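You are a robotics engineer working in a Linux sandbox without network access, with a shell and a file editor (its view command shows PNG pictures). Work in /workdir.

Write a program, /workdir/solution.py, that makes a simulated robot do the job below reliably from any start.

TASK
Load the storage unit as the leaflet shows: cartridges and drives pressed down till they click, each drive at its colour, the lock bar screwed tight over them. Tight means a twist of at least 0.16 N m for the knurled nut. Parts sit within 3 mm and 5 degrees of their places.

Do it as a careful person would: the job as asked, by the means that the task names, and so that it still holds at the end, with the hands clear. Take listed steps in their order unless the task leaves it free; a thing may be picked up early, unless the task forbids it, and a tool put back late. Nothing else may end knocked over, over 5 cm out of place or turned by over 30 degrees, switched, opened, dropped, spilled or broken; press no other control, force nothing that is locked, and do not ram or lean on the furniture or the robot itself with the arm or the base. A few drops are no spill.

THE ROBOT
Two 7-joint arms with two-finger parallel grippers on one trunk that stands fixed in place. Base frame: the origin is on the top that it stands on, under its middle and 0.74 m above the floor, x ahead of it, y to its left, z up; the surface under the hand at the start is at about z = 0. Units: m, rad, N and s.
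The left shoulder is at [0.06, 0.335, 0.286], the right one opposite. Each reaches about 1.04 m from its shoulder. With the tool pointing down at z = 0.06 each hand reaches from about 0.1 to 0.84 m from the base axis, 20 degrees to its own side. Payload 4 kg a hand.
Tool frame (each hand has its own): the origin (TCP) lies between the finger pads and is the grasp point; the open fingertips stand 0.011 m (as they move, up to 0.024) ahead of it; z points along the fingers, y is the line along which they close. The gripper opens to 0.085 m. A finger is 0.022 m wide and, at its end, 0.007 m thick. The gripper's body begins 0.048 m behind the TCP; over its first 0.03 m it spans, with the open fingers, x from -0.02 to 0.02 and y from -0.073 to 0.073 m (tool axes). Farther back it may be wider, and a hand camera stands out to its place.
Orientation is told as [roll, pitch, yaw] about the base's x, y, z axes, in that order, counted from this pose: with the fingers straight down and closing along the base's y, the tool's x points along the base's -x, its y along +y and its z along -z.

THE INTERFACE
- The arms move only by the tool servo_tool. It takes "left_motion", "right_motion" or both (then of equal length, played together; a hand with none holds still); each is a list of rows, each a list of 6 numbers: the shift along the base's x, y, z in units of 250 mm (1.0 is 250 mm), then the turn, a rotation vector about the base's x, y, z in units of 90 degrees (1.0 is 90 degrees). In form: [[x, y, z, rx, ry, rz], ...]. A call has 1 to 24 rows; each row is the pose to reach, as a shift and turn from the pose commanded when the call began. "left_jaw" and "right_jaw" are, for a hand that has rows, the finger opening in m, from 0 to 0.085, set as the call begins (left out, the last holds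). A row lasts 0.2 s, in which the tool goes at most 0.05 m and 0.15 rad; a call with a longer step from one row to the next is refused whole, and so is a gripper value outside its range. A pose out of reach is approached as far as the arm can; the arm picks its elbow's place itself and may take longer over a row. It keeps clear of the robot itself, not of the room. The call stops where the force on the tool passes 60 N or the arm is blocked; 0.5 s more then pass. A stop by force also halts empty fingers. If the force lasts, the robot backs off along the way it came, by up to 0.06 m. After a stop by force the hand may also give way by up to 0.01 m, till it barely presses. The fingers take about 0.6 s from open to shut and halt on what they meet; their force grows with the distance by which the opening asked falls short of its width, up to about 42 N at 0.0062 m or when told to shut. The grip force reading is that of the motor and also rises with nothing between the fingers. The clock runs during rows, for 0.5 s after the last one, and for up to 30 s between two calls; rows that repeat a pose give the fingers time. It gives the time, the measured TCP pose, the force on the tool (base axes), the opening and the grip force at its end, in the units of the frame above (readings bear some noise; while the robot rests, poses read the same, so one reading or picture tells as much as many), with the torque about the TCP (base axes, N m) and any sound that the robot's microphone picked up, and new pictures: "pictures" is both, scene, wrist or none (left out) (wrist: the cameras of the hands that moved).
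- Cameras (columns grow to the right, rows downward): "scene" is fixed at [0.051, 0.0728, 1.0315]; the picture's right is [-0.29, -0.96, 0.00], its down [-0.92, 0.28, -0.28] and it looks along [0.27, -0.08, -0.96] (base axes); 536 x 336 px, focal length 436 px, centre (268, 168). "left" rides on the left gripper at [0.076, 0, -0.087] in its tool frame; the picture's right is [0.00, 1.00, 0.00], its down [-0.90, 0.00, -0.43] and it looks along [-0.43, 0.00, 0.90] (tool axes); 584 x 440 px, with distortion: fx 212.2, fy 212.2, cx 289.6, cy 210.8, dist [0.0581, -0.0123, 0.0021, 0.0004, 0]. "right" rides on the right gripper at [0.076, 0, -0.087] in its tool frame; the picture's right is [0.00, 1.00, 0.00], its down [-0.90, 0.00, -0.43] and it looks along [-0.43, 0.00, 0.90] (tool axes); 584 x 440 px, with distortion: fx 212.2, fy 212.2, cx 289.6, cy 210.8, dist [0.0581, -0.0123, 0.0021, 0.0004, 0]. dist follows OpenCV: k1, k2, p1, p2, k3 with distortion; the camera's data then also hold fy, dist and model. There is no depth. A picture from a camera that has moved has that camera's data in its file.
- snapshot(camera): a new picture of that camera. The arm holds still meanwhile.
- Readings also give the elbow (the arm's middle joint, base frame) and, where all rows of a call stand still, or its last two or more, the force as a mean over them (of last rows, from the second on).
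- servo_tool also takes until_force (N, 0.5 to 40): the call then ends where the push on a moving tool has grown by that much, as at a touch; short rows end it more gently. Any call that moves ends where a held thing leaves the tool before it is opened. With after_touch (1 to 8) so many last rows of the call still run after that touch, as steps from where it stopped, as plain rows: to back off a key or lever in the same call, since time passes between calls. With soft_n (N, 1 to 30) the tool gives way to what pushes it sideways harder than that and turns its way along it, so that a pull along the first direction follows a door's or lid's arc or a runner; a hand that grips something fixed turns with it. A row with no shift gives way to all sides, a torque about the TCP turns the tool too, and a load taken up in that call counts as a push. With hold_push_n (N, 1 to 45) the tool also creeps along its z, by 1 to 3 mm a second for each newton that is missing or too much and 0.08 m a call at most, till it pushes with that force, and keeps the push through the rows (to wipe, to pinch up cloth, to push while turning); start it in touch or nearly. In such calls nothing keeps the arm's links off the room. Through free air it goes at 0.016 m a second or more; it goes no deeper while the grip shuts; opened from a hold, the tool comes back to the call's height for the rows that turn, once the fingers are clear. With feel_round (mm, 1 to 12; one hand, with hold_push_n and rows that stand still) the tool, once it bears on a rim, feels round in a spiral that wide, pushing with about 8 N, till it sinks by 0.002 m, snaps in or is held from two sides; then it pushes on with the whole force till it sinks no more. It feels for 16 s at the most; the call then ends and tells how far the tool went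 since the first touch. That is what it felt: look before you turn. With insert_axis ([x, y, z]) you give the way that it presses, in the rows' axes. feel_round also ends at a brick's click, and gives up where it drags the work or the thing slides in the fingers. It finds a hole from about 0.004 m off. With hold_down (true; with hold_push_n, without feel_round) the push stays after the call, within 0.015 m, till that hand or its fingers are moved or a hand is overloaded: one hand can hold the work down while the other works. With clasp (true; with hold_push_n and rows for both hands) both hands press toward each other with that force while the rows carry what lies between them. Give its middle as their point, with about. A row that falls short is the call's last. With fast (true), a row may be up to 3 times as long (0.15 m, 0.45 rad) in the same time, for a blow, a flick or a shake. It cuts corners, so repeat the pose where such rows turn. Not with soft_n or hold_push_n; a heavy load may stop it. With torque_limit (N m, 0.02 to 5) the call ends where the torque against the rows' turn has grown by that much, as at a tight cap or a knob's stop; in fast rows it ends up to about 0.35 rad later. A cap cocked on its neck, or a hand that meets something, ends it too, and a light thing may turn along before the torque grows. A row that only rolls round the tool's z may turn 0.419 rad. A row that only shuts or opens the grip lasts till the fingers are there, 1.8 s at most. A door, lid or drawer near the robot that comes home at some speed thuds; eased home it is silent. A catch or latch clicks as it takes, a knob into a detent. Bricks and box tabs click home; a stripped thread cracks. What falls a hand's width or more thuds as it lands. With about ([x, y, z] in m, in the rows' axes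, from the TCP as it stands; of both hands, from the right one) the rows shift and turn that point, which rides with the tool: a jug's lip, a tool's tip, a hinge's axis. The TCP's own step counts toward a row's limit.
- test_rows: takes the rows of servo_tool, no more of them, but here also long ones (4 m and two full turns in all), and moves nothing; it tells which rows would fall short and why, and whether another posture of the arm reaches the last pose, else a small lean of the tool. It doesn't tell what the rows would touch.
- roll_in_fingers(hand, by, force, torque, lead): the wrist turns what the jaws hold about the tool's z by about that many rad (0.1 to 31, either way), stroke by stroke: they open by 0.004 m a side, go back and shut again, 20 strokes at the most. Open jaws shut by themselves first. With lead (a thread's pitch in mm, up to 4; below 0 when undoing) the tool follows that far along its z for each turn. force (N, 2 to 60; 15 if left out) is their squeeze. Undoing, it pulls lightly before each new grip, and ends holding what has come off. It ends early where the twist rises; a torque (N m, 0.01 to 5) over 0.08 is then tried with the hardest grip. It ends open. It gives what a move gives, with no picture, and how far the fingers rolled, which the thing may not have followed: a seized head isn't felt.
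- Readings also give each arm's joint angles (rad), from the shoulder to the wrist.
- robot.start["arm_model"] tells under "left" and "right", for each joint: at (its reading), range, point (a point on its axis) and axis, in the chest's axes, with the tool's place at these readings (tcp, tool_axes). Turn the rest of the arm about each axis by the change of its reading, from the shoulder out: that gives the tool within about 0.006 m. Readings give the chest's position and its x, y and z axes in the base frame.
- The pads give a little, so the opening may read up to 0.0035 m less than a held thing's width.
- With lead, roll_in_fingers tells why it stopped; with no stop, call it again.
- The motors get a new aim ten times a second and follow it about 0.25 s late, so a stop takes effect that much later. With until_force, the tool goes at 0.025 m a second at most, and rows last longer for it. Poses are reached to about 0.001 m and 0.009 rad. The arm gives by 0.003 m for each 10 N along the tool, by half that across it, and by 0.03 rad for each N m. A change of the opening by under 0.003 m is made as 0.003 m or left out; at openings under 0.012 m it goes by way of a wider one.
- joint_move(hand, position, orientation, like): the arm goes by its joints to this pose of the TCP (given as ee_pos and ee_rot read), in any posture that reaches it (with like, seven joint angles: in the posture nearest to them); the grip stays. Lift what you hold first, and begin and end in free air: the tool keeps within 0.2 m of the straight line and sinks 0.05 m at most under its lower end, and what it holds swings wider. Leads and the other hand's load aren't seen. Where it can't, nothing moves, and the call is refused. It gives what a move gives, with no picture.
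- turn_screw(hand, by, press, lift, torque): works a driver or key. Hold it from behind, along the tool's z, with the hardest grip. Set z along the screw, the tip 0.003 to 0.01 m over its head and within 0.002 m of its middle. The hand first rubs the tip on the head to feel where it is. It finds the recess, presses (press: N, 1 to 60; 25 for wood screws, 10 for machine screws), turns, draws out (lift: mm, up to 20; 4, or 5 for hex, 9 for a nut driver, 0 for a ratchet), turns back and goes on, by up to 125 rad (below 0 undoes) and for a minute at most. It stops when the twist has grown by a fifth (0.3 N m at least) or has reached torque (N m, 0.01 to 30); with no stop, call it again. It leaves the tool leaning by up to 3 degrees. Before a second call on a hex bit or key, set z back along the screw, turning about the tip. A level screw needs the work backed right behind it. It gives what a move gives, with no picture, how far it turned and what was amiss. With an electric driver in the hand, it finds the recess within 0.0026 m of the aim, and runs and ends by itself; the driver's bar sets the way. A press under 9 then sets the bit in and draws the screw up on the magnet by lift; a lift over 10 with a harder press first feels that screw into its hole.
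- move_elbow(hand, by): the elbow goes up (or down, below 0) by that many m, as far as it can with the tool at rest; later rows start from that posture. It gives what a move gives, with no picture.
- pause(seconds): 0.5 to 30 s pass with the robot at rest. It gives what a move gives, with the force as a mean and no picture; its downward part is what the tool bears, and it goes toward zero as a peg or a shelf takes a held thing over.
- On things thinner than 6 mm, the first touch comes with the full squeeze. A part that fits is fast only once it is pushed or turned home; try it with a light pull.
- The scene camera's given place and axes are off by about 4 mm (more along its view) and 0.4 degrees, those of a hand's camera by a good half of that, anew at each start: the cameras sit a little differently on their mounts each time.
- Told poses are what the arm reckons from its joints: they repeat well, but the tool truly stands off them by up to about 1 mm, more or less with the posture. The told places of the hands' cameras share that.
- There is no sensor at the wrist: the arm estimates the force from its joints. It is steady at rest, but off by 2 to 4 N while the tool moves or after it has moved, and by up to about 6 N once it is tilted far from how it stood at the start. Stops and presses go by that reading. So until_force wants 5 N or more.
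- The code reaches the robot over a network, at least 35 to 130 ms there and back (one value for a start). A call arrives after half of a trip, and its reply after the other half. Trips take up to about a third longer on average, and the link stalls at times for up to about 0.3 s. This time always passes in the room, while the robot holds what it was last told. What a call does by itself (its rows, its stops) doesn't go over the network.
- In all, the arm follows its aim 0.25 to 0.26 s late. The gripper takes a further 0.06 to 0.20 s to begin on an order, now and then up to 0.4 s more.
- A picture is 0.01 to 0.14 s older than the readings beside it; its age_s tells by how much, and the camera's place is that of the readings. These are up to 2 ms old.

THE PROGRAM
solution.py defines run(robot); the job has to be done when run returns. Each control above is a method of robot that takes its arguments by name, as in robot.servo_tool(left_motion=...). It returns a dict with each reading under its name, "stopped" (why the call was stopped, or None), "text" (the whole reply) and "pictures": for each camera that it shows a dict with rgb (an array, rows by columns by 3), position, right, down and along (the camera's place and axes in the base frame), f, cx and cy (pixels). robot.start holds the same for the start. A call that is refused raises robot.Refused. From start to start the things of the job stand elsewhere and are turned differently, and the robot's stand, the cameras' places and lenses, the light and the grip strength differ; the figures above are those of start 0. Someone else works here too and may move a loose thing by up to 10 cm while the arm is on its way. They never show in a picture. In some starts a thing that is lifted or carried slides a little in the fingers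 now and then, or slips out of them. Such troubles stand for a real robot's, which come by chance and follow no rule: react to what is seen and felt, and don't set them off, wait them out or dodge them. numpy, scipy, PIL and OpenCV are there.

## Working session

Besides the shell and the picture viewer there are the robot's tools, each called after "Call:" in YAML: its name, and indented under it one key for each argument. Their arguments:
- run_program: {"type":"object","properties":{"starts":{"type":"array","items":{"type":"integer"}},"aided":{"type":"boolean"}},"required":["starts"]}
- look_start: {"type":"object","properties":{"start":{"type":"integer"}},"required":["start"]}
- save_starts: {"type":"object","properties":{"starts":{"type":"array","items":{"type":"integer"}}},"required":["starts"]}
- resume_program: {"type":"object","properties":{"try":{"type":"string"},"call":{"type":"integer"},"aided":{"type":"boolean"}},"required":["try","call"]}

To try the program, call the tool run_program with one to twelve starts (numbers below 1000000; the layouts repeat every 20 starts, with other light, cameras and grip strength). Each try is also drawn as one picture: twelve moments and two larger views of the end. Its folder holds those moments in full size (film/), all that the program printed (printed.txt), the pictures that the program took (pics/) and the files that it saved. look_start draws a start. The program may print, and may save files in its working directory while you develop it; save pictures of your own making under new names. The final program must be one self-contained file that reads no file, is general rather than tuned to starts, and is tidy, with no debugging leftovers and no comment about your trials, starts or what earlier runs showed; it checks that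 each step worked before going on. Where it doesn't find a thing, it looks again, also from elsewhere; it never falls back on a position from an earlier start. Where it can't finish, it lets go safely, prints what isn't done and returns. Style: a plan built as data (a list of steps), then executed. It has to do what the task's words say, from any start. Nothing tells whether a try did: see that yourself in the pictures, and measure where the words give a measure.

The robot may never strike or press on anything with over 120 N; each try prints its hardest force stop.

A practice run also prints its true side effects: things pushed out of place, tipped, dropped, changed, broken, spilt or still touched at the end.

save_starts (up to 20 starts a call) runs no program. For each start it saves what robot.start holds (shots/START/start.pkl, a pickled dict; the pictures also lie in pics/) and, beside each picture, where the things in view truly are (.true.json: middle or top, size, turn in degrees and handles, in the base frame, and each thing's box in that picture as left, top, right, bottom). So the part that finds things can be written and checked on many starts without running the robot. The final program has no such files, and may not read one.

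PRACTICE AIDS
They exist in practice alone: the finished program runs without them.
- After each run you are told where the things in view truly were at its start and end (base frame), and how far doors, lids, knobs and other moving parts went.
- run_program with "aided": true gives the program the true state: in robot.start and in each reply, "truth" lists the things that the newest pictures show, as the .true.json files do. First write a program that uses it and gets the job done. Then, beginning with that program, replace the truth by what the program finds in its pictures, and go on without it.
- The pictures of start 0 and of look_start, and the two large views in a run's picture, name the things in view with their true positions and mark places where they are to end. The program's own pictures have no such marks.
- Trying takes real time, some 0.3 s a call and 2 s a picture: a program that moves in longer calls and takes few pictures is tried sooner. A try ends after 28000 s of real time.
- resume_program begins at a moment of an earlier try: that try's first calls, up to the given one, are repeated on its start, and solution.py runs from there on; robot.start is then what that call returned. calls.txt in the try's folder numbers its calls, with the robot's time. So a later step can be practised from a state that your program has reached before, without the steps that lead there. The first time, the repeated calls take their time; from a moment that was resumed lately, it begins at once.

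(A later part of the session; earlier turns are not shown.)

```bash
cd /workdir && cat src/a_head.py src/b_shapes.py
```

```text
"""Loads the storage unit: two cartridges, four drives, the lock bar and its two nuts.

Every thing is a small model made of boxes and cylinders. The hand cameras find a thing
by its colours and then fit its edges to the picture; grips and set-down places are
chosen by their clearance in that model and by the arm's reach.
Units are metres and radians, except where a name or a comment says mm or degrees.
"""
import contextlib
import functools
import itertools
import warnings
from collections import namedtuple

import cv2
import numpy as np
from scipy.spatial.transform import Rotation

MM = 1e-3
EX, EY, EZ = np.eye(3)
DOWN = np.diag([-1.0, 1.0, -1.0])


class Trouble(Exception):
    """An attempt at a step has failed; the step may be tried again."""


# ---------------------------------------------------------------- poses

def pose(position=(0, 0, 0), axes=np.eye(3)):
    T = np.eye(4)
    T[:3, :3], T[:3, 3] = axes, position
    return T


def rotation(vector):
    return cv2.Rodrigues(np.asarray(vector, float))[0]


def turn(axis, degrees):
    return rotation(unit(axis) * np.radians(degrees))


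def unit(v):
    return v / (np.linalg.norm(v, axis=-1, keepdims=True) + 1e-20)


def inverse(T):
    return pose(-T[:3, :3].T @ T[:3, 3], T[:3, :3].T)


def apply(T, points):
    return np.asarray(points) @ T[:3, :3].T + T[:3, 3]


def shifted(T, by):
    return pose(T[:3, 3] + by, T[:3, :3])


def twisted(T, twist, about):
    """T shifted by twist[:3] and turned by the rotation vector twist[3:] about a point."""
    R = rotation(twist[3:])
    return pose(about + twist[:3] + R @ (T[:3, 3] - about), R @ T[:3, :3])


def rotation_between(A, B):
    return cv2.Rodrigues(B[:3, :3] @ A[:3, :3].T)[0].ravel()


def apart(A, B):
    """Distance (m) and angle (degrees) between two poses."""
    return np.linalg.norm(A[:3, 3] - B[:3, 3]), np.degrees(np.linalg.norm(rotation_between(A, B)))


def path_through(poses, step, turn_step):
    """Poses along the straight ways from the first pose through the others."""
    path = []
    for A, B in zip(poses, poses[1:]):
        twist = np.r_[B[:3, 3] - A[:3, 3], rotation_between(A, B)]
        count = int(max(np.linalg.norm(twist[:3]) / step, np.linalg.norm(twist[3:]) / turn_step)) + 1
        path += [twisted(A, twist * (i + 1) / count, A[:3, 3]) for i in range(count)]
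    return path


def swing(a, b):
    """The least rotation that takes the unit vector a to b."""
    axis = np.cross(a, b) + 1e-9 * np.cross(a, (1, 2, 3))
    return turn(axis, np.degrees(np.arctan2(np.linalg.norm(axis), a @ b)))


def angle(a, b):
    return np.degrees(np.arccos(np.clip(a @ b, -1, 1)))


def heading(T):
    return np.degrees(np.arctan2(T[1, 0], T[0, 0]))


def lean(T):
    """Degrees between a pose's z and straight up."""
    return angle(T[:3, 2], EZ)


def tool_down(position, yaw):
    return pose(position, turn(EZ, yaw) @ DOWN)


# ---------------------------------------------------------------- models of the things

COLOURS = ("plain", "table", "board", "dark", "speck", "grey", "white", "orange", "red", "yellow", "green", "blue")


class Shape:
    """Solids with sampled edges and faces. The builders take mm."""

    def __init__(self, rests=(), flips=()):
        self.rests = rests              # orientations in which the thing can lie
        self.flips = [np.eye(4), *flips]  # poses that it is symmetric under
        self.round = False
        self.solids = []                # (low corner, high corner, colour)
        self.cylinders = []             # (foot, top, radius, solid)
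        self.edges = np.zeros((0, 13))  # point, tangent, normals of its two faces, solid
        self.skin = np.zeros((0, 8))    # point, normal, area, colour
        self.pinches = []               # (frame between two faces that face along its y, size in it, bonus)

    def block(self, low, high, colour="plain"):
        """A box that only hides things and stands in the way."""
        low, high = np.minimum(low, high) * MM, np.maximum(low, high) * MM
        self.solids.append((low, high, colour))
        corners = np.array([s[:2] for s in self.solids]).reshape(-1, 3)
        self.low, self.high = corners.min(0), corners.max(0)
        self.middle = (self.low + self.high) / 2
        return self

    def box(self, low, high, colour, step=8, trim=2, weight=1.0, inset=0.0):
        """Rounded edges show `inset` inside the sharp ones."""
        self.block(low, high, colour)
        ends, axes = np.array([low, high], float), np.eye(3)
        for i, j, k in ((0, 1, 2), (1, 2, 0), (2, 0, 1)):
            for a, b in itertools.product((0, 1), repeat=2):
                line = ends + [[inset], [-inset]]
                line[:, j], line[:, k] = line[a, j], line[b, k]
                self.line(*line, (2 * a - 1) * axes[j], (2 * b - 1) * axes[k], trim)
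            size = ends[1] - ends[0]
            counts = np.maximum(2, np.round(size / step)).astype(int)
            u, v = np.meshgrid(*[ends[0, m] + (np.arange(counts[m]) + 0.5) * size[m] / counts[m] for m in (j, k)])
            for a in (0, 1):
                points = ends[a, i] * axes[i] + np.outer(u, axes[j]) + np.outer(v, axes[k])
                self.cover(points, (2 * a - 1) * axes[i], weight * size[j] * size[k] / u.size, colour)
        return self

    def cylinder(self, centre, radius, foot, top, colour):
        x, y = centre
        self.block((x - radius, y - radius, foot), (x + radius, y + radius, top), colour)
        self.cylinders.append((np.array([x, y, foot]) * MM, np.array([x, y, top]) * MM, radius * MM, len(self.solids) - 1))
        out = spokes(12)
        for z, normal in ((foot, -EZ), (top, EZ)):
            self.ring((x, y, z), radius, normal, rim=True)
            for r in (0.5 * radius, 0.85 * radius):
                self.cover(np.array([x, y, z]) + r * out, normal, np.pi * radius ** 2 / 24, colour)
            level = z - normal[2] * (top - foot) / 4
            self.cover(np.array([x, y, level]) + radius * out, out, np.pi * radius * (top - foot) / 12, colour)
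        return self

    def line(self, a, b, normal, other, trim=1.5):
        a, b = np.asarray(a, float), np.asarray(b, float)
        length = np.linalg.norm(b - a)
        along = np.linspace(trim, length - trim, max(3, int(length / 2.5)))
        self._edge(a + np.outer(along, unit(b - a)), unit(b - a), normal, other)

    def ring(self, centre, radius, normal, rim=False):
        out = spokes(int(np.clip(4 * radius, 12, 40))) @ swing(EZ, np.abs(normal)).T
        self._edge(np.asarray(centre) + radius * out, np.cross(normal, out), normal, out if rim else normal)
        return self

    def _edge(self, points, tangent, normal, other):
        columns = [np.broadcast_to(v, points.shape) for v in (points * MM, tangent, normal, other)]
        self.edges = np.vstack([self.edges, np.c_[np.hstack(columns), np.full(len(points), len(self.solids) - 1)]])

    def cover(self, points, normal, area, colour):
        rest = np.tile([area * MM * MM, COLOURS.index(colour)], (len(points), 1))
        self.skin = np.vstack([self.skin, np.hstack([points * MM, np.broadcast_to(normal, points.shape), rest])])

    def pinch(self, middle, axes, size, bonus=0.0):
        for flip in (np.eye(4), HALF_TURN):
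            self.pinches.append((pose(np.array(middle) * MM, axes) @ flip, np.array(size) * MM, bonus))

    def joined(self, parts):
        """This shape's solids and edges together with those of others, each at its own shift."""
        whole = Shape()
        for shape, shift in [(self, np.zeros(3)), *parts]:
            whole.edges = np.vstack([whole.edges, shape.edges + np.r_[shift, np.zeros(9), len(whole.solids)]])
            for low, high, colour in shape.solids:
                whole.block((low + shift) / MM, (high + shift) / MM, colour)
        return whole

    def corners(self):
        return np.array([c for low, high, _ in self.solids for c in itertools.product(*zip(low, high))])

    def hull(self):
        """Points all over the surface, for clearance checks."""
        return np.vstack([self.skin[:, :3], self.edges[::2, :3]])

    def like(self, T, wanted):
        """Of the poses that put the thing where T does, the one turned most like `wanted`."""
        if self.round:
            return pose(T[:3, 3], swing(wanted[:3, 2], T[:3, 2]) @ wanted[:3, :3])
        return max((T @ flip for flip in self.flips), key=lambda F: np.trace(F[:3, :3].T @ wanted[:3, :3]))


def spokes(count):
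    t = np.arange(count) * 2 * np.pi / count
    return np.c_[np.cos(t), np.sin(t), 0 * t]


HALF_TURN = pose(axes=turn(EZ, 180))


def overturned(height):
    return pose((0, 0, height * MM), turn(EY, 180))


def plug_shape(body, handle, colour, handle_colour):
    """A cartridge or drive: x across its width, z from its foot up to its handle."""
    shape = Shape(rests=(np.eye(3), turn(EX, 90), turn(EY, 90)), flips=[HALF_TURN])
    (w, t, h), (hw, ht, hh) = body, handle
    shape.box((-w / 2, -t / 2, 0), (w / 2, t / 2, h), colour, inset=0.5)
    skin = shape.skin
    under = (np.abs(skin[:, :2]) < np.array([hw, ht]) / 2 * MM).all(1) & (skin[:, 5] > 0)
    shape.skin = skin[~under]
    shape.box((-hw / 2, -ht / 2, h), (hw / 2, ht / 2, h + hh), handle_colour, step=6, weight=3, inset=0.25)
    shape.skin = shape.skin[(shape.skin[:, 5] >= 0) | (shape.skin[:, 2] < h * MM / 2)]
    for (width, thickness, height), foot in ((body, 0), (handle, h)):
        shape.pinch((0, 0, foot + height / 2), turn(EZ, 90), (thickness, width, height), bonus=0.2)
        shape.pinch((0, 0, foot + height / 2), np.eye(3), (width, thickness, height))
    return shape


def repaint(shape, chosen, colour):
    """Gives another colour to a patch of both broad faces; `chosen` takes x and z in mm."""
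    skin = shape.skin
    skin[(np.abs(skin[:, 4]) > 0.5) & chosen(skin[:, 0] / MM, skin[:, 2] / MM), 7] = COLOURS.index(colour)
    return shape


def fan_shape():
    shape = plug_shape((62, 26, 89), (34, 12, 15), "grey", "orange")
    for s in (1, -1):
        shape.ring((0, 13 * s, 48), 26.8, s * EY)
    return repaint(shape, lambda x, z: np.hypot(x, z - 48) < 27, "plain")


def drive_shape(colour):
    """Each broad face of a caddy shows the drive's grey plate with a white label on it."""
    shape = plug_shape((73.8, 15, 101.7), (44.1, 13.6, 14.3), colour, colour)
    for s, (x, foot, top) in itertools.product((1, -1), ((33.2, 2, 92.8), (26.2, 26.2, 84.6))):
        corners = np.array([(-x, 7.4 * s, foot), (x, 7.4 * s, foot), (x, 7.4 * s, top), (-x, 7.4 * s, top)])
        for a, b in zip(corners, np.roll(corners, 1, axis=0)):
            shape.line(a, b, s * EY, s * EY, trim=3)
    return repaint(shape, lambda x, z: (np.abs(x) < 34) & (z < 93), "plain")


POSTS = (60, -60)           # along the case's y, mm
BOARD_TOP, CASE_TOP, SEAT, SHOULDER, STUD_TOP = 6 * MM, 86 * MM, 16 * MM, 133 * MM, 150 * MM
BAR_HEIGHT, NUT_HEIGHT, THREAD_PITCH = 10 * MM, 14 * MM, 0.8
DRIVES = ("green", "red", "blue", "yellow")
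DRIVE_BAYS = (36, 12, -12, -36)
CARTRIDGE_BAYS = {"power": -92, "fan": 92}


def bar_shape():
    shape = Shape(rests=(np.eye(3), turn(EY, 90)), flips=[HALF_TURN, overturned(10), overturned(10) @ HALF_TURN])
    shape.box((-11, -72, 0), (11, 72, 10), "white", step=6, trim=3)
    for y in POSTS:
        shape.ring((0, y, 10), 2.3, EZ).ring((0, y, 0), 2.3, -EZ)
    shape.pinch((0, 0, 5), turn(EZ, 90), (144, 22, 10))
    return shape


def nut_shape():
    """A knurled head on a narrower collar."""
    shape = Shape(rests=(np.eye(3), turn(EX, 90), turn(EX, 180)), flips=[pose(axes=turn(EZ, a)) for a in range(45, 360, 45)])
    shape.round = True
    for yaw in range(0, 180, 15):
        shape.pinch((0, 0, 9), turn(EZ, yaw), (8, 23.6, 10))
    shape.cylinder((0, 0), 8, 0, 4, "speck").ring((0, 0, 0), 2.3, -EZ)
    return shape.cylinder((0, 0), 11.8, 4, 14, "speck").ring((0, 0, 14), 2.3, EZ)


def case_shape():
    """The origin is on the table under the case's middle; its labelled front faces -x."""
    shape = Shape(rests=(np.eye(3),))
    shape.box((-52, -116, 6), (52, 116, 86), "dark", step=16, trim=7)
    shape.edges, shape.solids = shape.edges[shape.edges[:, 2] > 85 * MM], []
    bays = [(-92, 56.7, 32.6), *((y, 74.7, 15.7) for y in sorted(DRIVE_BAYS)), (92, 62.7, 26.6)]
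    shape.block((-52, -116, 6), (52, 116, 16), "dark")
    for (y, length, width), inward in itertools.product(bays, (EX, -EX, EY, -EY)):
        half = np.array([length, width, 0]) / 2
        middle, along = np.array([0, y, 84.5]) - inward * half, np.abs(np.cross(inward, EZ)) * half
        # A bay has a sunken rim; seen from beyond it, the lip above that rim is the edge.
        sight, lip = unit(1.5 * inward + 0.85 * EZ), middle - 0.85 * inward + 1.5 * EZ
        shape.line(middle - along, middle + along, sight, sight)
        shape.line(lip - along, lip + along, -sight, -sight)
    faces = [-116, *(y + s * width / 2 for y, _, width in bays for s in (-1, 1)), 116]
    for near, far in zip(faces[::2], faces[1::2]):
        shape.block((-52, near, 6), (52, far, 86), "dark")
    for s in (1, -1):
        shape.block((37.4 * s, -116, 6), (52 * s, 116, 86), "dark")
        for y, length, width in (bays[0], bays[-1]):
            shape.block((length / 2 * s, y - width / 2, 6), (52 * s, y + width / 2, 86), "dark")
    for y in POSTS:
        shape.block((-6, y - 6, 86), (6, y + 6, 133), "white").block((-3, y - 3, 133), (3, y + 3, 150), "white")
    return shape


def board_shape():
    """The job board. Its origin is on the table under its middle."""
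    shape = Shape().block((-160, -420, -1), (160, 420, 6), "board")
    for out, along in ((EX, EY), (-EX, EY), (EY, EX), (-EY, EX)):
        middle, half = out * (160, 420, 0) + 6 * EZ, along * (150, 410, 0)
        shape.line(middle - half, middle + half, EZ, EZ)
    return shape


def nests_shape():
    """The nests and the bar's rests on the board."""
    shape = Shape()
    nests = [(35, -180, 62, 26), (35, -270, 56, 32)] + [(0, y, 74, 15) for y in (164, 216, 268, 320)]
    for (x, y, length, width), s in itertools.product(nests, (1, -1)):
        a, b = length / 2 + 1.2, width / 2 + 1.2
        shape.block((x + s * a, y - b - 6.5, 6), (x + s * (a + 6.5), y + b + 6.5, 15), "dark")
        shape.block((x - a, y + s * b, 6), (x + a, y + s * (b + 6.5), 15), "dark")
    for y in (-258, -182):
        shape.block((-93, y - 6, 6), (-57, y + 6, 15), "dark")
    return shape


def leaflet_shape():
    """The leaning sheet, with some room for its sideways place, from its foot on the table."""
    return Shape().block((0, -255, 0), (150, 255, 300))


def walls_shape():
    """What lies behind and left of the board and is to be kept clear of."""
    return Shape().block((360, -900, 0), (600, 900, 1200)).block((-500, 630, 0), (600, 900, 1200))


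def trunk_shape():
    """The camera mast and the two arm bases."""
    shape = Shape().block((-50, -50, 0), (50, 50, 70)).block((-200, -28, 0), (62, 28, 125))
    for y, (a, b) in itertools.product((335, -335), ((50, 20), (36, 36), (20, 50))):
        shape.block((60 - a, y - b, 0), (60 + a, y + b, 340))
    return shape


LEAFLET_ON_BOARD = pose((174 * MM, 0, 0), turn(EY, 27))
SHAPES = {"case": case_shape(), "board": board_shape(), "nests": nests_shape(), "leaflet": leaflet_shape(),
          "walls": walls_shape(), "trunk": trunk_shape(),
          "table": Shape().block((-300, -900, -50), (900, 900, 0), "table"),
          "fan": fan_shape(), "power": plug_shape((56.4, 32, 89), (34, 11.6, 15), "white", "dark"),
          "bar": bar_shape(), "nut 1": nut_shape(), "nut 2": nut_shape(),
          **{colour: drive_shape(colour) for colour in DRIVES}}
FULL_OPENING = 0.085


def fingertip(opening):
    """How far the fingertips stand ahead of the TCP; the linkage swings them out as they shut."""
    return np.sqrt(0.0571 ** 2 - (opening / 2 - 0.005) ** 2) - 0.0327


def gripper_boxes(opening):
    """Palm, wrist, fingers and linkage in the tool's frame: corners and a spacing for points, in mm."""
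    y, tip = opening / 2 / MM, fingertip(opening) / MM
    knuckle, elbow = y + 32, max(y + 32, 63 + 0.13 * y)
    boxes = [((-19, -42, -98), (19, 42, -49), 9), ((-42, -42, -135), (42, 42, -94), 17),
             ((-52, -52, -360), (52, 52, -130), 35)]
    for s in (1, -1):
        boxes += [((-11, s * y, tip - 38), (11, s * (y + 7), tip), 6),
                  ((-8, s * (y + 7), tip - 44), (8, s * (y + 13.5), tip - 6), 8),
                  ((-18, s * y, tip - 46), (18, s * (y + 14), tip - 36), 10),
                  ((-19, s * min(y, 22), -85), (19, s * (y + 14), tip - 46), 14),
                  ((-14, s * y, tip - 60), (14, s * (0.7 * knuckle + 0.3 * elbow), tip - 43), 10),
                  ((-15, s * 22, tip - 75), (15, s * (0.3 * knuckle + 0.7 * elbow), tip - 60), 15),
                  ((-15, s * 22, tip - 104), (15, s * elbow, tip - 75), 15)]
    return boxes


def gripper_shape(opening):
    shape = Shape()
    for low, high, _ in gripper_boxes(opening):
        shape.block(low, high)
    return shape


@functools.lru_cache(maxsize=None)
def gripper_points(opening, width):
    """Points on the gripper and its camera, as wide as at `opening` and as long as when shut on `width`."""
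    points = []
    for low, high, step in gripper_boxes(opening) + [((42, -28, -130), (100, 28, -75), 15)]:
        lines = [np.linspace(a, b, int(np.ceil(abs(b - a) / step)) + 1) for a, b in zip(low, high)]
        grid = np.stack(np.meshgrid(*lines), -1).reshape(-1, 3)
        points.append(grid[(np.isclose(grid, low) | np.isclose(grid, high)).any(1)])
    return np.vstack(points) * MM + (fingertip(width) - fingertip(opening)) * EZ


def ray_depth(origin, rays, low, high):
    """How far rays go till they enter a box; infinite where they miss it."""
    with np.errstate(divide="ignore", invalid="ignore"):
        a, b = (low - origin) / rays, (high - origin) / rays
    near, far = np.minimum(a, b).max(-1), np.maximum(a, b).min(-1)
    return np.where(np.maximum(near, 0) < far, np.maximum(near, 0), np.inf)


def clearance(points, poses, things, enough=0.01):
    """For each pose of a set of points: their least distance to the things, up to `enough`; below 0 inside one."""
    poses, points = np.reshape(poses, (-1, 4, 4)), points.astype(np.float32)
    least = np.full(len(poses), enough)
    for (shape, T), first in itertools.product(things, range(0, len(poses), 200)):
        local = (inverse(T) @ poses[first:first + 200]).astype(np.float32)
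        x, y, z = (local[:, :3, :3] @ points.T + local[:, :3, 3:]).transpose(1, 0, 2)
        (x0, y0, z0), (x1, y1, z1) = shape.low - enough, shape.high + enough
        near = np.nonzero((x > x0) & (x < x1) & (y > y0) & (y < y1) & (z > z0) & (z < z1))
        if len(near[0]):
            local, distances = np.array([x[near], y[near], z[near]]), []
            for low, high, _ in shape.solids:
                d = np.maximum(low[:, None] - local, local - high[:, None])
                distances.append(np.linalg.norm(np.maximum(d, 0), axis=0) + np.minimum(d.max(0), 0))
            np.minimum.at(least, first + near[0], np.min(distances, axis=0))
    return least


def floor_under(points, things):
    """The height of the highest surface under each point."""
    tops = np.zeros(len(points))
    above = np.c_[points[:, :2], np.full(len(points), 0.2)]
    for shape, T in things:
        origins, down = apply(inverse(T), above), -T[2, :3] + 1e-9
        for low, high, _ in shape.solids:
            tops = np.maximum(tops, 0.2 - ray_depth(origins, down, low, high))
    return tops
```

```bash
cd /workdir && cat src/c_vision.py
```

```text
# ---------------------------------------------------------------- vision

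class Camera:
    """A hand camera: its lens, and its place on the tool, which is measured on the case."""

    def __init__(self, picture, tool):
        told = pose(picture["position"], np.c_[picture["right"], picture["down"], picture["along"]])
        self.mount = inverse(tool) @ told
        self.mount[:3, :3] = Rotation.from_matrix(self.mount[:3, :3]).as_matrix()
        self.focal = np.array([picture["f"], picture.get("fy", picture["f"])])
        self.centre = np.array([picture["cx"], picture["cy"]]) - 0.5
        self.dist = np.array(picture.get("dist", np.zeros(5)), float)
        self.size = np.array(picture["rgb"].shape[1::-1])
        grid = np.stack(np.meshgrid(*[np.arange(0, n - 1, 2) + 0.5 for n in self.size]), -1)
        flat = cv2.undistortPoints(((grid - self.centre) / self.focal).reshape(-1, 1, 2), np.eye(3), self.dist)
        self.rays = unit(np.c_[flat[:, 0], np.ones(len(flat))]).reshape(*grid.shape[:2], 3)

    def project(self, points):
        depth = np.maximum(points[..., 2], 1e-3)
        x, y = np.clip(points[..., 0] / depth, -2, 2), np.clip(points[..., 1] / depth, -2, 2)
        k1, k2, p1, p2, k3 = self.dist.tolist()
        r2 = x * x + y * y
        gain = 1 + r2 * (k1 + r2 * (k2 + r2 * k3))
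        bent = np.stack([x * gain + 2 * p1 * x * y + p2 * (r2 + 2 * x * x),
                         y * gain + p1 * (r2 + 2 * y * y) + 2 * p2 * x * y], -1)
        return bent * self.focal + self.centre


def ramp(x, zero, one):
    return np.clip((x - zero) / (one - zero), 0, 1)


def memberships(rgb, board):
    """How well each pixel fits each of COLOURS (0 to 1), judged against the board's own colour."""
    r, g, b = np.moveaxis(np.log((rgb + 8) / (board + 8)), -1, 0)
    light, blue, red = (r + g + b) / 3, b - (r + g) / 2, r - g
    drab = ramp(np.abs(red + 0.03), 0.22, 0.13) * ramp(np.abs(blue - 0.1), 0.3, 0.2)
    neutral, black = drab * ramp(blue, 0.02, 0.06), drab * ramp(light, -0.8, -1.1)
    dark = np.maximum(black, neutral * ramp(light, -0.1, -0.3))
    found = {"dark": dark, "speck": dark,
             "grey": np.maximum(black, neutral * ramp(light, 0.3, 0.15)),
             "white": np.maximum(neutral * ramp(light, -0.9, -0.6), ramp(rgb.min(-1), 235, 250)),
             "orange": ramp(red, 0.2, 0.35) * ramp(g - b, 0.1, 0.3),
             "red": ramp(red, 0.45, 0.7) * ramp(g - b, 0.3, 0.1),
             "yellow": ramp(blue, -0.35, -0.6) * ramp(np.abs(red), 0.35, 0.25),
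             "green": ramp(red, -0.25, -0.45) * ramp(b - g, 0.0, -0.15) * ramp(light, -1.7, -1.35),
             "blue": ramp(red, -0.15, -0.3) * ramp(b - g, 0.25, 0.4)}
    return np.stack([found.get(colour, np.full(light.shape, 0.5)) for colour in COLOURS])


def grown(mask, pixels):
    return cv2.dilate(mask.astype(np.uint8), np.ones((2 * pixels + 1,) * 2, np.uint8)) > 0


class View:
    """A picture together with the pose of the hand that took it."""

    def __init__(self, camera, rgb, tool, opening):
        self.camera, self.tool, self.opening = camera, tool, opening
        self.rgb = np.asarray(rgb, np.float32)
        self.hand = (gripper_shape(opening), tool)

    @property
    def eye(self):
        return self.tool @ self.camera.mount

    def project(self, points):
        return self.camera.project(apply(inverse(self.eye), points))

    def sample(self, pixels):
        pixels = pixels.astype(np.float32)
        return cv2.remap(self.rgb, pixels[..., 0], pixels[..., 1], cv2.INTER_CUBIC, borderMode=cv2.BORDER_REPLICATE)

    def expected(self, things):
        """Distance and colour of the known things behind each pixel, at half size."""
        rays = self.camera.rays.reshape(-1, 3) @ self.eye[:3, :3].T
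        depth, colour = np.full(len(rays), 9.0), np.zeros(len(rays), int)
        for shape, T in things + [self.hand]:
            origin, local = apply(inverse(T), self.eye[:3, 3]), rays @ T[:3, :3]
            hit = np.flatnonzero(ray_depth(origin, local, shape.low, shape.high) < depth)
            for low, high, name in shape.solids:
                d = ray_depth(origin, local[hit], low - MM, high + MM)
                nearer = d < depth[hit]
                depth[hit[nearer]], colour[hit[nearer]] = d[nearer], COLOURS.index(name)
        size = self.camera.rays.shape[:2]
        return depth.reshape(size), colour.reshape(size)

    def board_colour(self, small, on_board):
        """The colour of the board; if its place isn't known yet, that of the most beige of the bright pixels."""
        if on_board.sum() > 200:
            return np.median(small[on_board], axis=0)
        bright = small[small.mean(-1) > np.percentile(small.mean(-1), 55)]
        blueness = bright[:, 2] / (bright[:, :2].mean(1) + 1)
        return np.median(bright[blueness < np.percentile(blueness, 35)], axis=0)

    def colours(self, things):
        """Per colour a map of what speaks for (+1) or against (-1) a new thing of it, and the depth."""
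        depth, behind = self.expected(things)
        small = cv2.resize(self.rgb, depth.shape[::-1], interpolation=cv2.INTER_AREA)
        on_board, on_table = behind == COLOURS.index("board"), behind == COLOURS.index("table")
        maps = 2 * memberships(small, self.board_colour(small, on_board)) - 1
        light = small.mean(-1) + 8
        stands_out = ramp(np.abs(np.log(light / cv2.medianBlur(light.clip(0, 255).astype(np.uint8), 61))), 0.12, 0.3)
        filled = cv2.morphologyEx(light, cv2.MORPH_CLOSE, cv2.getStructuringElement(cv2.MORPH_ELLIPSE, (21, 21)))
        for i, name in enumerate(COLOURS):
            unsure = grown(behind == i, 1) | grown(behind == 0, 3)
            if name in ("dark", "speck", "grey"):
                unsure |= grown(~(on_board | on_table), 1)
            if name == "white":
                unsure |= grown(~(on_board | on_table | (behind == COLOURS.index("dark"))), 1)
            if name in ("grey", "white"):
                maps[i] = np.where(grown(on_table, 1), np.minimum(maps[i], stands_out), maps[i])
            if name == "speck":
                maps[i] = np.minimum(maps[i], ramp(filled / light, 1.3, 1.8))
            maps[i] = cv2.GaussianBlur(np.where(unsure, np.minimum(maps[i], 0), maps[i]), (0, 0), 0.7)
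        return maps.astype(np.float32), depth

    def edge_points(self, shape, T, things):
        """The points and tangents of the edges that this picture should show."""
        eye = apply(inverse(T), self.eye[:3, 3])
        edges = shape.edges
        sight = unit(eye - edges[:, :3])
        facing = np.sort([(edges[:, 6:9] * sight).sum(1), (edges[:, 9:12] * sight).sum(1)], axis=0)
        edges = edges[(facing[1] > 0.04) & ((facing[0] < 0) | (facing[0] > 0.1))]
        for foot, top, radius, solid in shape.cylinders:
            towards = (eye - foot) * (1, 1, 0)
            if np.linalg.norm(towards) > 1.5 * radius:
                for s in (1, -1):
                    out = turn(EZ, s * np.degrees(np.arccos(radius / np.linalg.norm(towards)))) @ unit(towards)
                    line = np.linspace(foot, top, 7)[1:-1] + radius * out
                    edges = np.vstack([edges, np.c_[line, np.tile([*EZ, *out, *out, solid], (5, 1))]])
        seen = np.ones(len(edges), bool)
        for i, (low, high, _) in enumerate(shape.solids):
            seen &= (edges[:, 12] == i) | (ray_depth(edges[:, :3], eye - edges[:, :3], low + MM / 4, high - MM / 4) > 1)
        points, tangents = apply(T, edges[seen, :3]), edges[seen, 3:6] @ T[:3, :3].T
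        pixels = self.project(points)
        seen = ((pixels > 6) & (pixels < self.camera.size - 6)).all(1)
        clear = points + 3 * MM * unit(self.eye[:3, 3] - points)
        for other, at in things + [self.hand]:
            start, eye = apply(inverse(at), clear), apply(inverse(at), self.eye[:3, 3])
            if (ray_depth(start, eye - start, other.low - MM, other.high + MM) < 1).any():
                for low, high, _ in other.solids:
                    seen &= ray_depth(start, eye - start, low - MM / 2, high + MM / 2) > 1
        return points[seen], tangents[seen]

    def edge_offsets(self, points, tangents, reach):
        """For each edge point: its normal in the picture, the way to the edge along it, and its contrast."""
        pixels = self.project(points)
        along = unit(self.project(points + MM * tangents) - pixels)
        normals = along[:, ::-1] * (-1, 1)
        steps = np.arange(-reach - 1, reach + 1.01, 0.25)
        line = pixels[:, None] + steps[:, None] * normals[:, None]
        profile = sum(self.sample(line + k * along[:, None]) for k in (-1, 0, 1)) / 3
        slope, steps = np.linalg.norm(profile[:, 4:] - profile[:, :-4], axis=2), steps[3:-3]
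        before, here, after = slope[:, :-2], slope[:, 1:-1], slope[:, 2:]
        peaks = (here >= before) & (here > after)
        best = (peaks * np.sqrt(here) * np.exp(-0.5 * (steps / (0.7 * reach)) ** 2)).argmax(1)
        before, here, after, peak = (v[np.arange(len(points)), best] for v in (before, here, after, peaks))
        offsets = steps[best] + np.clip(0.125 * (before - after) / (before - 2 * here + after - 1e-6), -0.2, 0.2)
        return normals, offsets, here * peak


FREE = np.array([8 * MM] * 3 + [0.15] * 3)
LEANING = np.array([8 * MM, 8 * MM, 0.2 * MM, 0.15, 0.15, 0.15])
UPRIGHT = np.array([8 * MM] * 3 + [1e-5, 1e-5, 0.15])
RESTING = np.array([8 * MM, 8 * MM, 1e-5, 1e-5, 1e-5, 0.15])


def fit(views, shape, T, things, slack, axes=np.eye(3), reaches=(4, 3, 2, 1.5, 1.5), calibrate=False):
    """Moves a pose till the thing's edges lie on the pictures' edges.

    `slack` is how far it may be off along and about `axes`. With `calibrate` the camera's
    place on the tool is fitted too. Gives the pose and the share of edges that were found.
    """
    frame = np.kron(np.eye(2), axes)
    stiffness = np.diag(1 / np.r_[slack, [4 * MM] * 3, [0.01] * 3 if calibrate else [1.0] * 3] ** 2)
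    moved, support = np.zeros(12), 0.0
    for reach in reaches:
        rows, offsets, contrasts, about = [], [], [], apply(T, shape.middle)
        for view in views:
            points, tangents = view.edge_points(shape, T, things)
            if len(points):
                normals, offset, contrast = view.edge_offsets(points, tangents, reach)
                pixels = view.project(points)
                pull = np.stack([((view.project(points + 1e-5 * e) - pixels) * normals).sum(1) / 1e-5
                                 for e in np.eye(3)], 1)
                on_thing = np.c_[pull, np.cross(points - about, pull)] @ frame
                on_eye = -np.c_[pull, np.cross(points - view.eye[:3, 3], pull)] @ np.kron(np.eye(2), view.tool[:3, :3])
                rows.append(np.c_[on_thing, on_eye * calibrate])
                offsets.append(offset)
                contrasts.append(contrast)
        if sum(map(len, rows)) < 15:
            return T, 0.0
        rows, offsets, contrasts = np.vstack(rows), np.concatenate(offsets), np.concatenate(contrasts)
        trust, step = ramp(contrasts, 5, 25), np.zeros(12)
        for _ in range(4):
            weights = trust / (1 + ((offsets - rows @ step) / (0.3 * reach)) ** 2)
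            step = np.linalg.solve(rows.T * weights @ rows + stiffness, rows.T * weights @ offsets - stiffness @ moved)
        moved += step
        T = twisted(T, frame @ step[:6], about)
        if calibrate:
            camera = views[0].camera
            camera.mount = twisted(camera.mount, step[6:], camera.mount[:3, 3])
        support = np.mean((contrasts > 8) & (np.abs(offsets - rows @ step) < 0.9))
    return T, support


class Colouring:
    """Scores poses of a thing by how much of its colours they cover in some pictures."""

    def __init__(self, views, shape, things):
        self.shape = shape
        self.seen = [(view, *view.colours(things)) for view in views]
        self.skin = shape.skin[shape.skin[:, 7] > 0].astype(np.float32)

    def __call__(self, poses, spread=0):
        """With `spread` (pixels) the colours count as reaching that much farther, for rough poses."""
        skin, total = self.skin, np.zeros(len(poses))
        for view, maps, depth in self.seen:
            if spread:
                maps = np.array([cv2.GaussianBlur(cv2.dilate(m, np.ones((spread + 1,) * 2)), (0, 0), spread / 2) for m in maps])
            for i in range(0, len(poses), 500):
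                local = (inverse(view.eye) @ poses[i:i + 500]).astype(np.float32)
                axes = local[:, :3, :3].transpose(0, 2, 1)
                points = skin[:, :3] @ axes + local[:, None, :3, 3]
                distance = np.sqrt(np.einsum("pni,pni->pn", points, points))
                facing = np.maximum(0, -np.einsum("pni,pni->pn", points, skin[:, 3:6] @ axes) / distance)
                u, v = np.moveaxis(np.floor((view.camera.project(points) + 0.5) / 2).astype(int), -1, 0)
                inside = (u >= 0) & (v >= 0) & (u < depth.shape[1]) & (v < depth.shape[0]) & (points[..., 2] > 0.02)
                u, v = u * inside, v * inside
                shown = inside & (distance < depth[v, u] + 6 * MM)
                total[i:i + 500] += (maps[skin[:, 7].astype(int), v, u] * facing * shown) @ skin[:, 6]
        return total / (skin[:, 6].sum() / 4 * len(self.seen))

    def likely(self, spots, count):
        """Those of the spots around which the pictures show most of the thing's colours."""
        total = np.zeros(len(spots))
        for view, maps, depth in self.seen:
            areas = np.bincount(self.skin[:, 7].astype(int), self.skin[:, 6], len(COLOURS))
            blur = np.ptp(self.shape.corners(), axis=0).mean() * 100
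            both = np.tensordot(areas > 0, np.maximum(maps, 0), 1)
            both = cv2.GaussianBlur(both, (0, 0), blur) - 0.7 * cv2.GaussianBlur(both, (0, 0), 2.5 * blur)
            u, v = (view.project(spots).T / 2).astype(int)
            inside = (u >= 0) & (v >= 0) & (u < depth.shape[1]) & (v < depth.shape[0])
            total += both[v * inside, u * inside] * inside
        return spots[np.argsort(-total)[:count]]

    def climb(self, poses, slack, spread=0, rounds=8, count=80):
        """A random search around each of some poses, in ever smaller steps."""
        middle = self.shape.middle
        for scale in 0.75 ** np.arange(rounds):
            size = (len(poses), count, 6)
            twists = CHANCE.normal(size=size) * slack * scale * (CHANCE.random(size) < 0.6)
            twists[:, 0] = 0
            tries = np.repeat(np.array(poses), count, axis=0)
            middles = tries[:, :3, :3] @ middle + tries[:, :3, 3] + twists.reshape(-1, 6)[:, :3]
            tries[:, :3, :3] = Rotation.from_rotvec(twists.reshape(-1, 6)[:, 3:]).as_matrix() @ tries[:, :3, :3]
            tries[:, :3, 3] = middles - tries[:, :3, :3] @ middle
            poses = tries[self(tries, spread).reshape(size[:2]).argmax(1) + count * np.arange(len(poses))]
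        return poses

    def best(self, poses, count, spread=0):
        """The best of some poses, leaving out those that are much like a better one."""
        chosen = []
        for T in poses[np.argsort(-self(poses, spread))[:1000]]:
            if len(chosen) < count and all(differ(self.shape, T, other, 0.012, 22) for other in chosen):
                chosen.append(T)
        return chosen


CHANCE = np.random.default_rng(0)
Sighting = namedtuple("Sighting", "pose support flat")
LEAST_SUPPORT = 0.5
LEANINGS = (*(turn(EX, a) for a in (20, 45, 70, 110, 135, 160)), *(turn(EY, a) for a in (30, 60, 120, 150)))


def lowest(shape, T):
    return apply(T, shape.hull())[:, 2].min()


def settled(shape, T, things):
    """The nearest pose that rests flat on what is under it, or None if T clearly leans or hovers."""
    up = T[2, :3]
    axis = np.eye(3)[np.abs(up).argmax()] * np.sign(up[np.abs(up).argmax()])
    if shape.round and abs(up[2]) < 0.7:
        axis = unit(up * (1, 1, 0))
    if angle(up, axis) > (40 if shape.round else 20):
        return None
    R = swing(T[:3, :3] @ axis, EZ) @ T[:3, :3]
    T = pose(apply(T, shape.middle) - R @ shape.middle, R)
    foot, floors = lowest(shape, T), floor_under(apply(T, shape.hull()), things).round(4)
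    for level in sorted(np.unique(floors), key=lambda level: abs(level - foot)):
        borne = (shape.hull()[floors == level] - shape.middle) @ R[:2].T @ spokes(16)[:, :2].T
        if abs(level - foot) < 10 * MM and borne.max(0).min() > -2 * MM:
            return shifted(T, (level - foot) * EZ)
    return None


def bearing(shape, T, things):
    """T raised or lowered a little, so that it just bears on something."""
    poses = [shifted(T, lift * MM * EZ) for lift in np.arange(-12, 12, 0.5)]
    room = clearance(shape.hull(), poses, things)
    return poses[np.argmax(room >= min(0, room.max()) - 0.5 * MM)]


def refine(views, shape, T, things):
    """The edge fit of a loose thing. It is taken to rest flat unless leaning fits clearly better."""
    # A round thing looks much the same when it is tilted to the other side of the line of sight.
    starts = [T] + [twisted(T, np.r_[0, 0, 0, 0.55 * axis], apply(T, shape.middle)) for axis in spokes(6) if shape.round]
    free, support = max((fit(views, shape, start, things, FREE) for start in starts), key=lambda f: f[1])
    options = [(0, Sighting(free, support, False))]
    leaning = free
    for _ in range(2):
        leaning, support = fit(views, shape, bearing(shape, leaning, things), things, LEANING, reaches=(3, 2, 1.5))
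    options.append((0.05, Sighting(leaning, support, False)))
    for start in (T, free):
        flat = settled(shape, start, things)
        if flat is not None:
            options.append((0.16, Sighting(*fit(views, shape, flat, things, RESTING), True)))
    sunk = -clearance(shape.hull(), [sighting.pose for _, sighting in options], things) / MM
    merits = [bonus + sighting.support - 0.05 * max(0, mm - 1) - (mm > 3) for (bonus, sighting), mm in zip(options, sunk)]
    return options[np.argmax(merits)][1] if max(merits) > 0 else Sighting(T, 0.0, False)


def laid_out(colouring, rests, spots, count):
    """Poses in which a thing, turned as in one of `rests` and to any side, stands on the likeliest spots."""
    shape, batches = colouring.shape, []
    for rest in rests:
        middles = colouring.likely(spots - lowest(shape, pose(-rest @ shape.middle, rest)) * EZ, count)
        for yaw in np.arange(0, 360 if abs(rest[2, 2]) < 0.99 else 1 if shape.round else 180, 15):
            batch = np.tile(pose(axes=turn(EZ, yaw) @ rest), (len(middles), 1, 1))
            batch[:, :3, 3] = middles - batch[0, :3, :3] @ shape.middle
            batches.append(batch)
    return np.concatenate(batches)


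def search(views, shape, things, spots):
    """Looks for a loose thing that lies or leans on the given spots of floor. Gives its pose, or None."""
    colouring, found = Colouring(views, shape, things), []
    wide = FREE * (1, 1, 1, 2, 2, 1.5)
    for rests, count, slack, spread in ((shape.rests, 150, RESTING, 0), (shape.rests + LEANINGS, 80, wide, 4)):
        rough = colouring.best(laid_out(colouring, rests, spots, count), 30 if spread else 8, spread)
        for T in colouring.best(colouring.climb(colouring.climb(rough, slack, spread), slack / 2), 10):
            sighting = refine(views, shape, T, things)
            colour = colouring(sighting.pose[None])[0]
            support = sighting.support - 0.1 * (not sighting.flat)
            if support > LEAST_SUPPORT and colour > 0.1:
                upright = shape.round and lean(sighting.pose) < 60
                found.append((colour / 2 + support + 0.05 * upright, sighting.pose))
                if sighting.flat and support > 0.8 and colour > 0.3 and (upright or not shape.round):
                    return sighting.pose
    return max(found, key=lambda f: f[0], default=(0, None))[1]


def differ(shape, A, B, distance, degrees):
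    A = shape.like(A, B)
    return np.linalg.norm(apply(A, shape.middle) - apply(B, shape.middle)) > distance or apart(A, B)[1] > degrees


def fit_case(views, shape, T, things, slack):
    """The edge fit of the case, also begun a little aside, since its bays look alike."""
    best = fit(views, shape, T, things, slack, reaches=(5, 4, 3, 2, 1.5))
    for _ in range(3):
        if best[1] > 0.85:
            break
        starts = [shifted(best[0], (x * MM, y * MM, 0)) for x in (-9, 0, 9) for y in (-24, -12, 0, 12, 24)]
        found = max((fit(views, shape, start, things, slack, reaches=(6, 4, 3, 2, 1.5)) for start in starts), key=lambda f: f[1])
        if found[1] < best[1] + 0.01:
            break
        best = found
    return best


def find_case(views):
    """The case as the large dark block with bays in its top. Gives its pose and edge support."""
    colouring = Colouring(views, SHAPES["case"], [(SHAPES[name], np.eye(4)) for name in ("table", "trunk")])
    grid = itertools.product(np.arange(0.18, 0.56, 0.02), np.arange(-0.36, 0.3, 0.02), range(-40, 41, 10))
    poses = np.array([pose((x, y, 0), turn(EZ, yaw)) for x, y, yaw in grid])
    T = colouring.climb(colouring.best(poses, 1), RESTING, count=250)[0]
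    return fit_case(views, SHAPES["case"], T, [], UPRIGHT)


def calibrate(views, T, things):
    """Measures where the camera sits on the tool, from views of the case with the hand turned differently."""
    singly = [fit_case([view], SHAPES["case"], T, things, UPRIGHT)[0] for view in views]
    rows = np.vstack([np.c_[np.eye(2), -view.tool[:2, :2]] for view in views])
    solution = np.linalg.lstsq(rows, np.concatenate([S[:2, 3] for S in singly]), rcond=None)[0]
    camera = views[0].camera
    camera.mount = shifted(camera.mount, (*solution[2:], np.mean([S[2, 3] for S in singly])))
    return fit(views, SHAPES["case"], pose((*solution[:2], 0), singly[0][:3, :3]), things, RESTING,
               reaches=(3, 3, 2, 2, 1.5, 1.5), calibrate=True)


def read_labels(view, case, things):
    """The colours of the drive bays' labels on the case's front, in the order of DRIVE_BAYS; None if unclear."""
    depth, behind = view.expected(things)
    small = cv2.resize(view.rgb, depth.shape[::-1], interpolation=cv2.INTER_AREA)
    patches = np.array([[(-52, y + dy, z) for dy in (-4, 0, 4) for z in (72, 75)] for y in DRIVE_BAYS]) * MM
    board = view.board_colour(small, behind == COLOURS.index("board"))
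    votes = memberships(view.sample(view.project(apply(case, patches))).clip(0), board).mean(-1)
    votes = votes[[COLOURS.index(colour) for colour in DRIVES]]
    order = [DRIVES[i] for i in votes.argmax(0)]
    return order if votes.max(0).min() > 0.3 and len(set(order)) == len(DRIVES) else None
```

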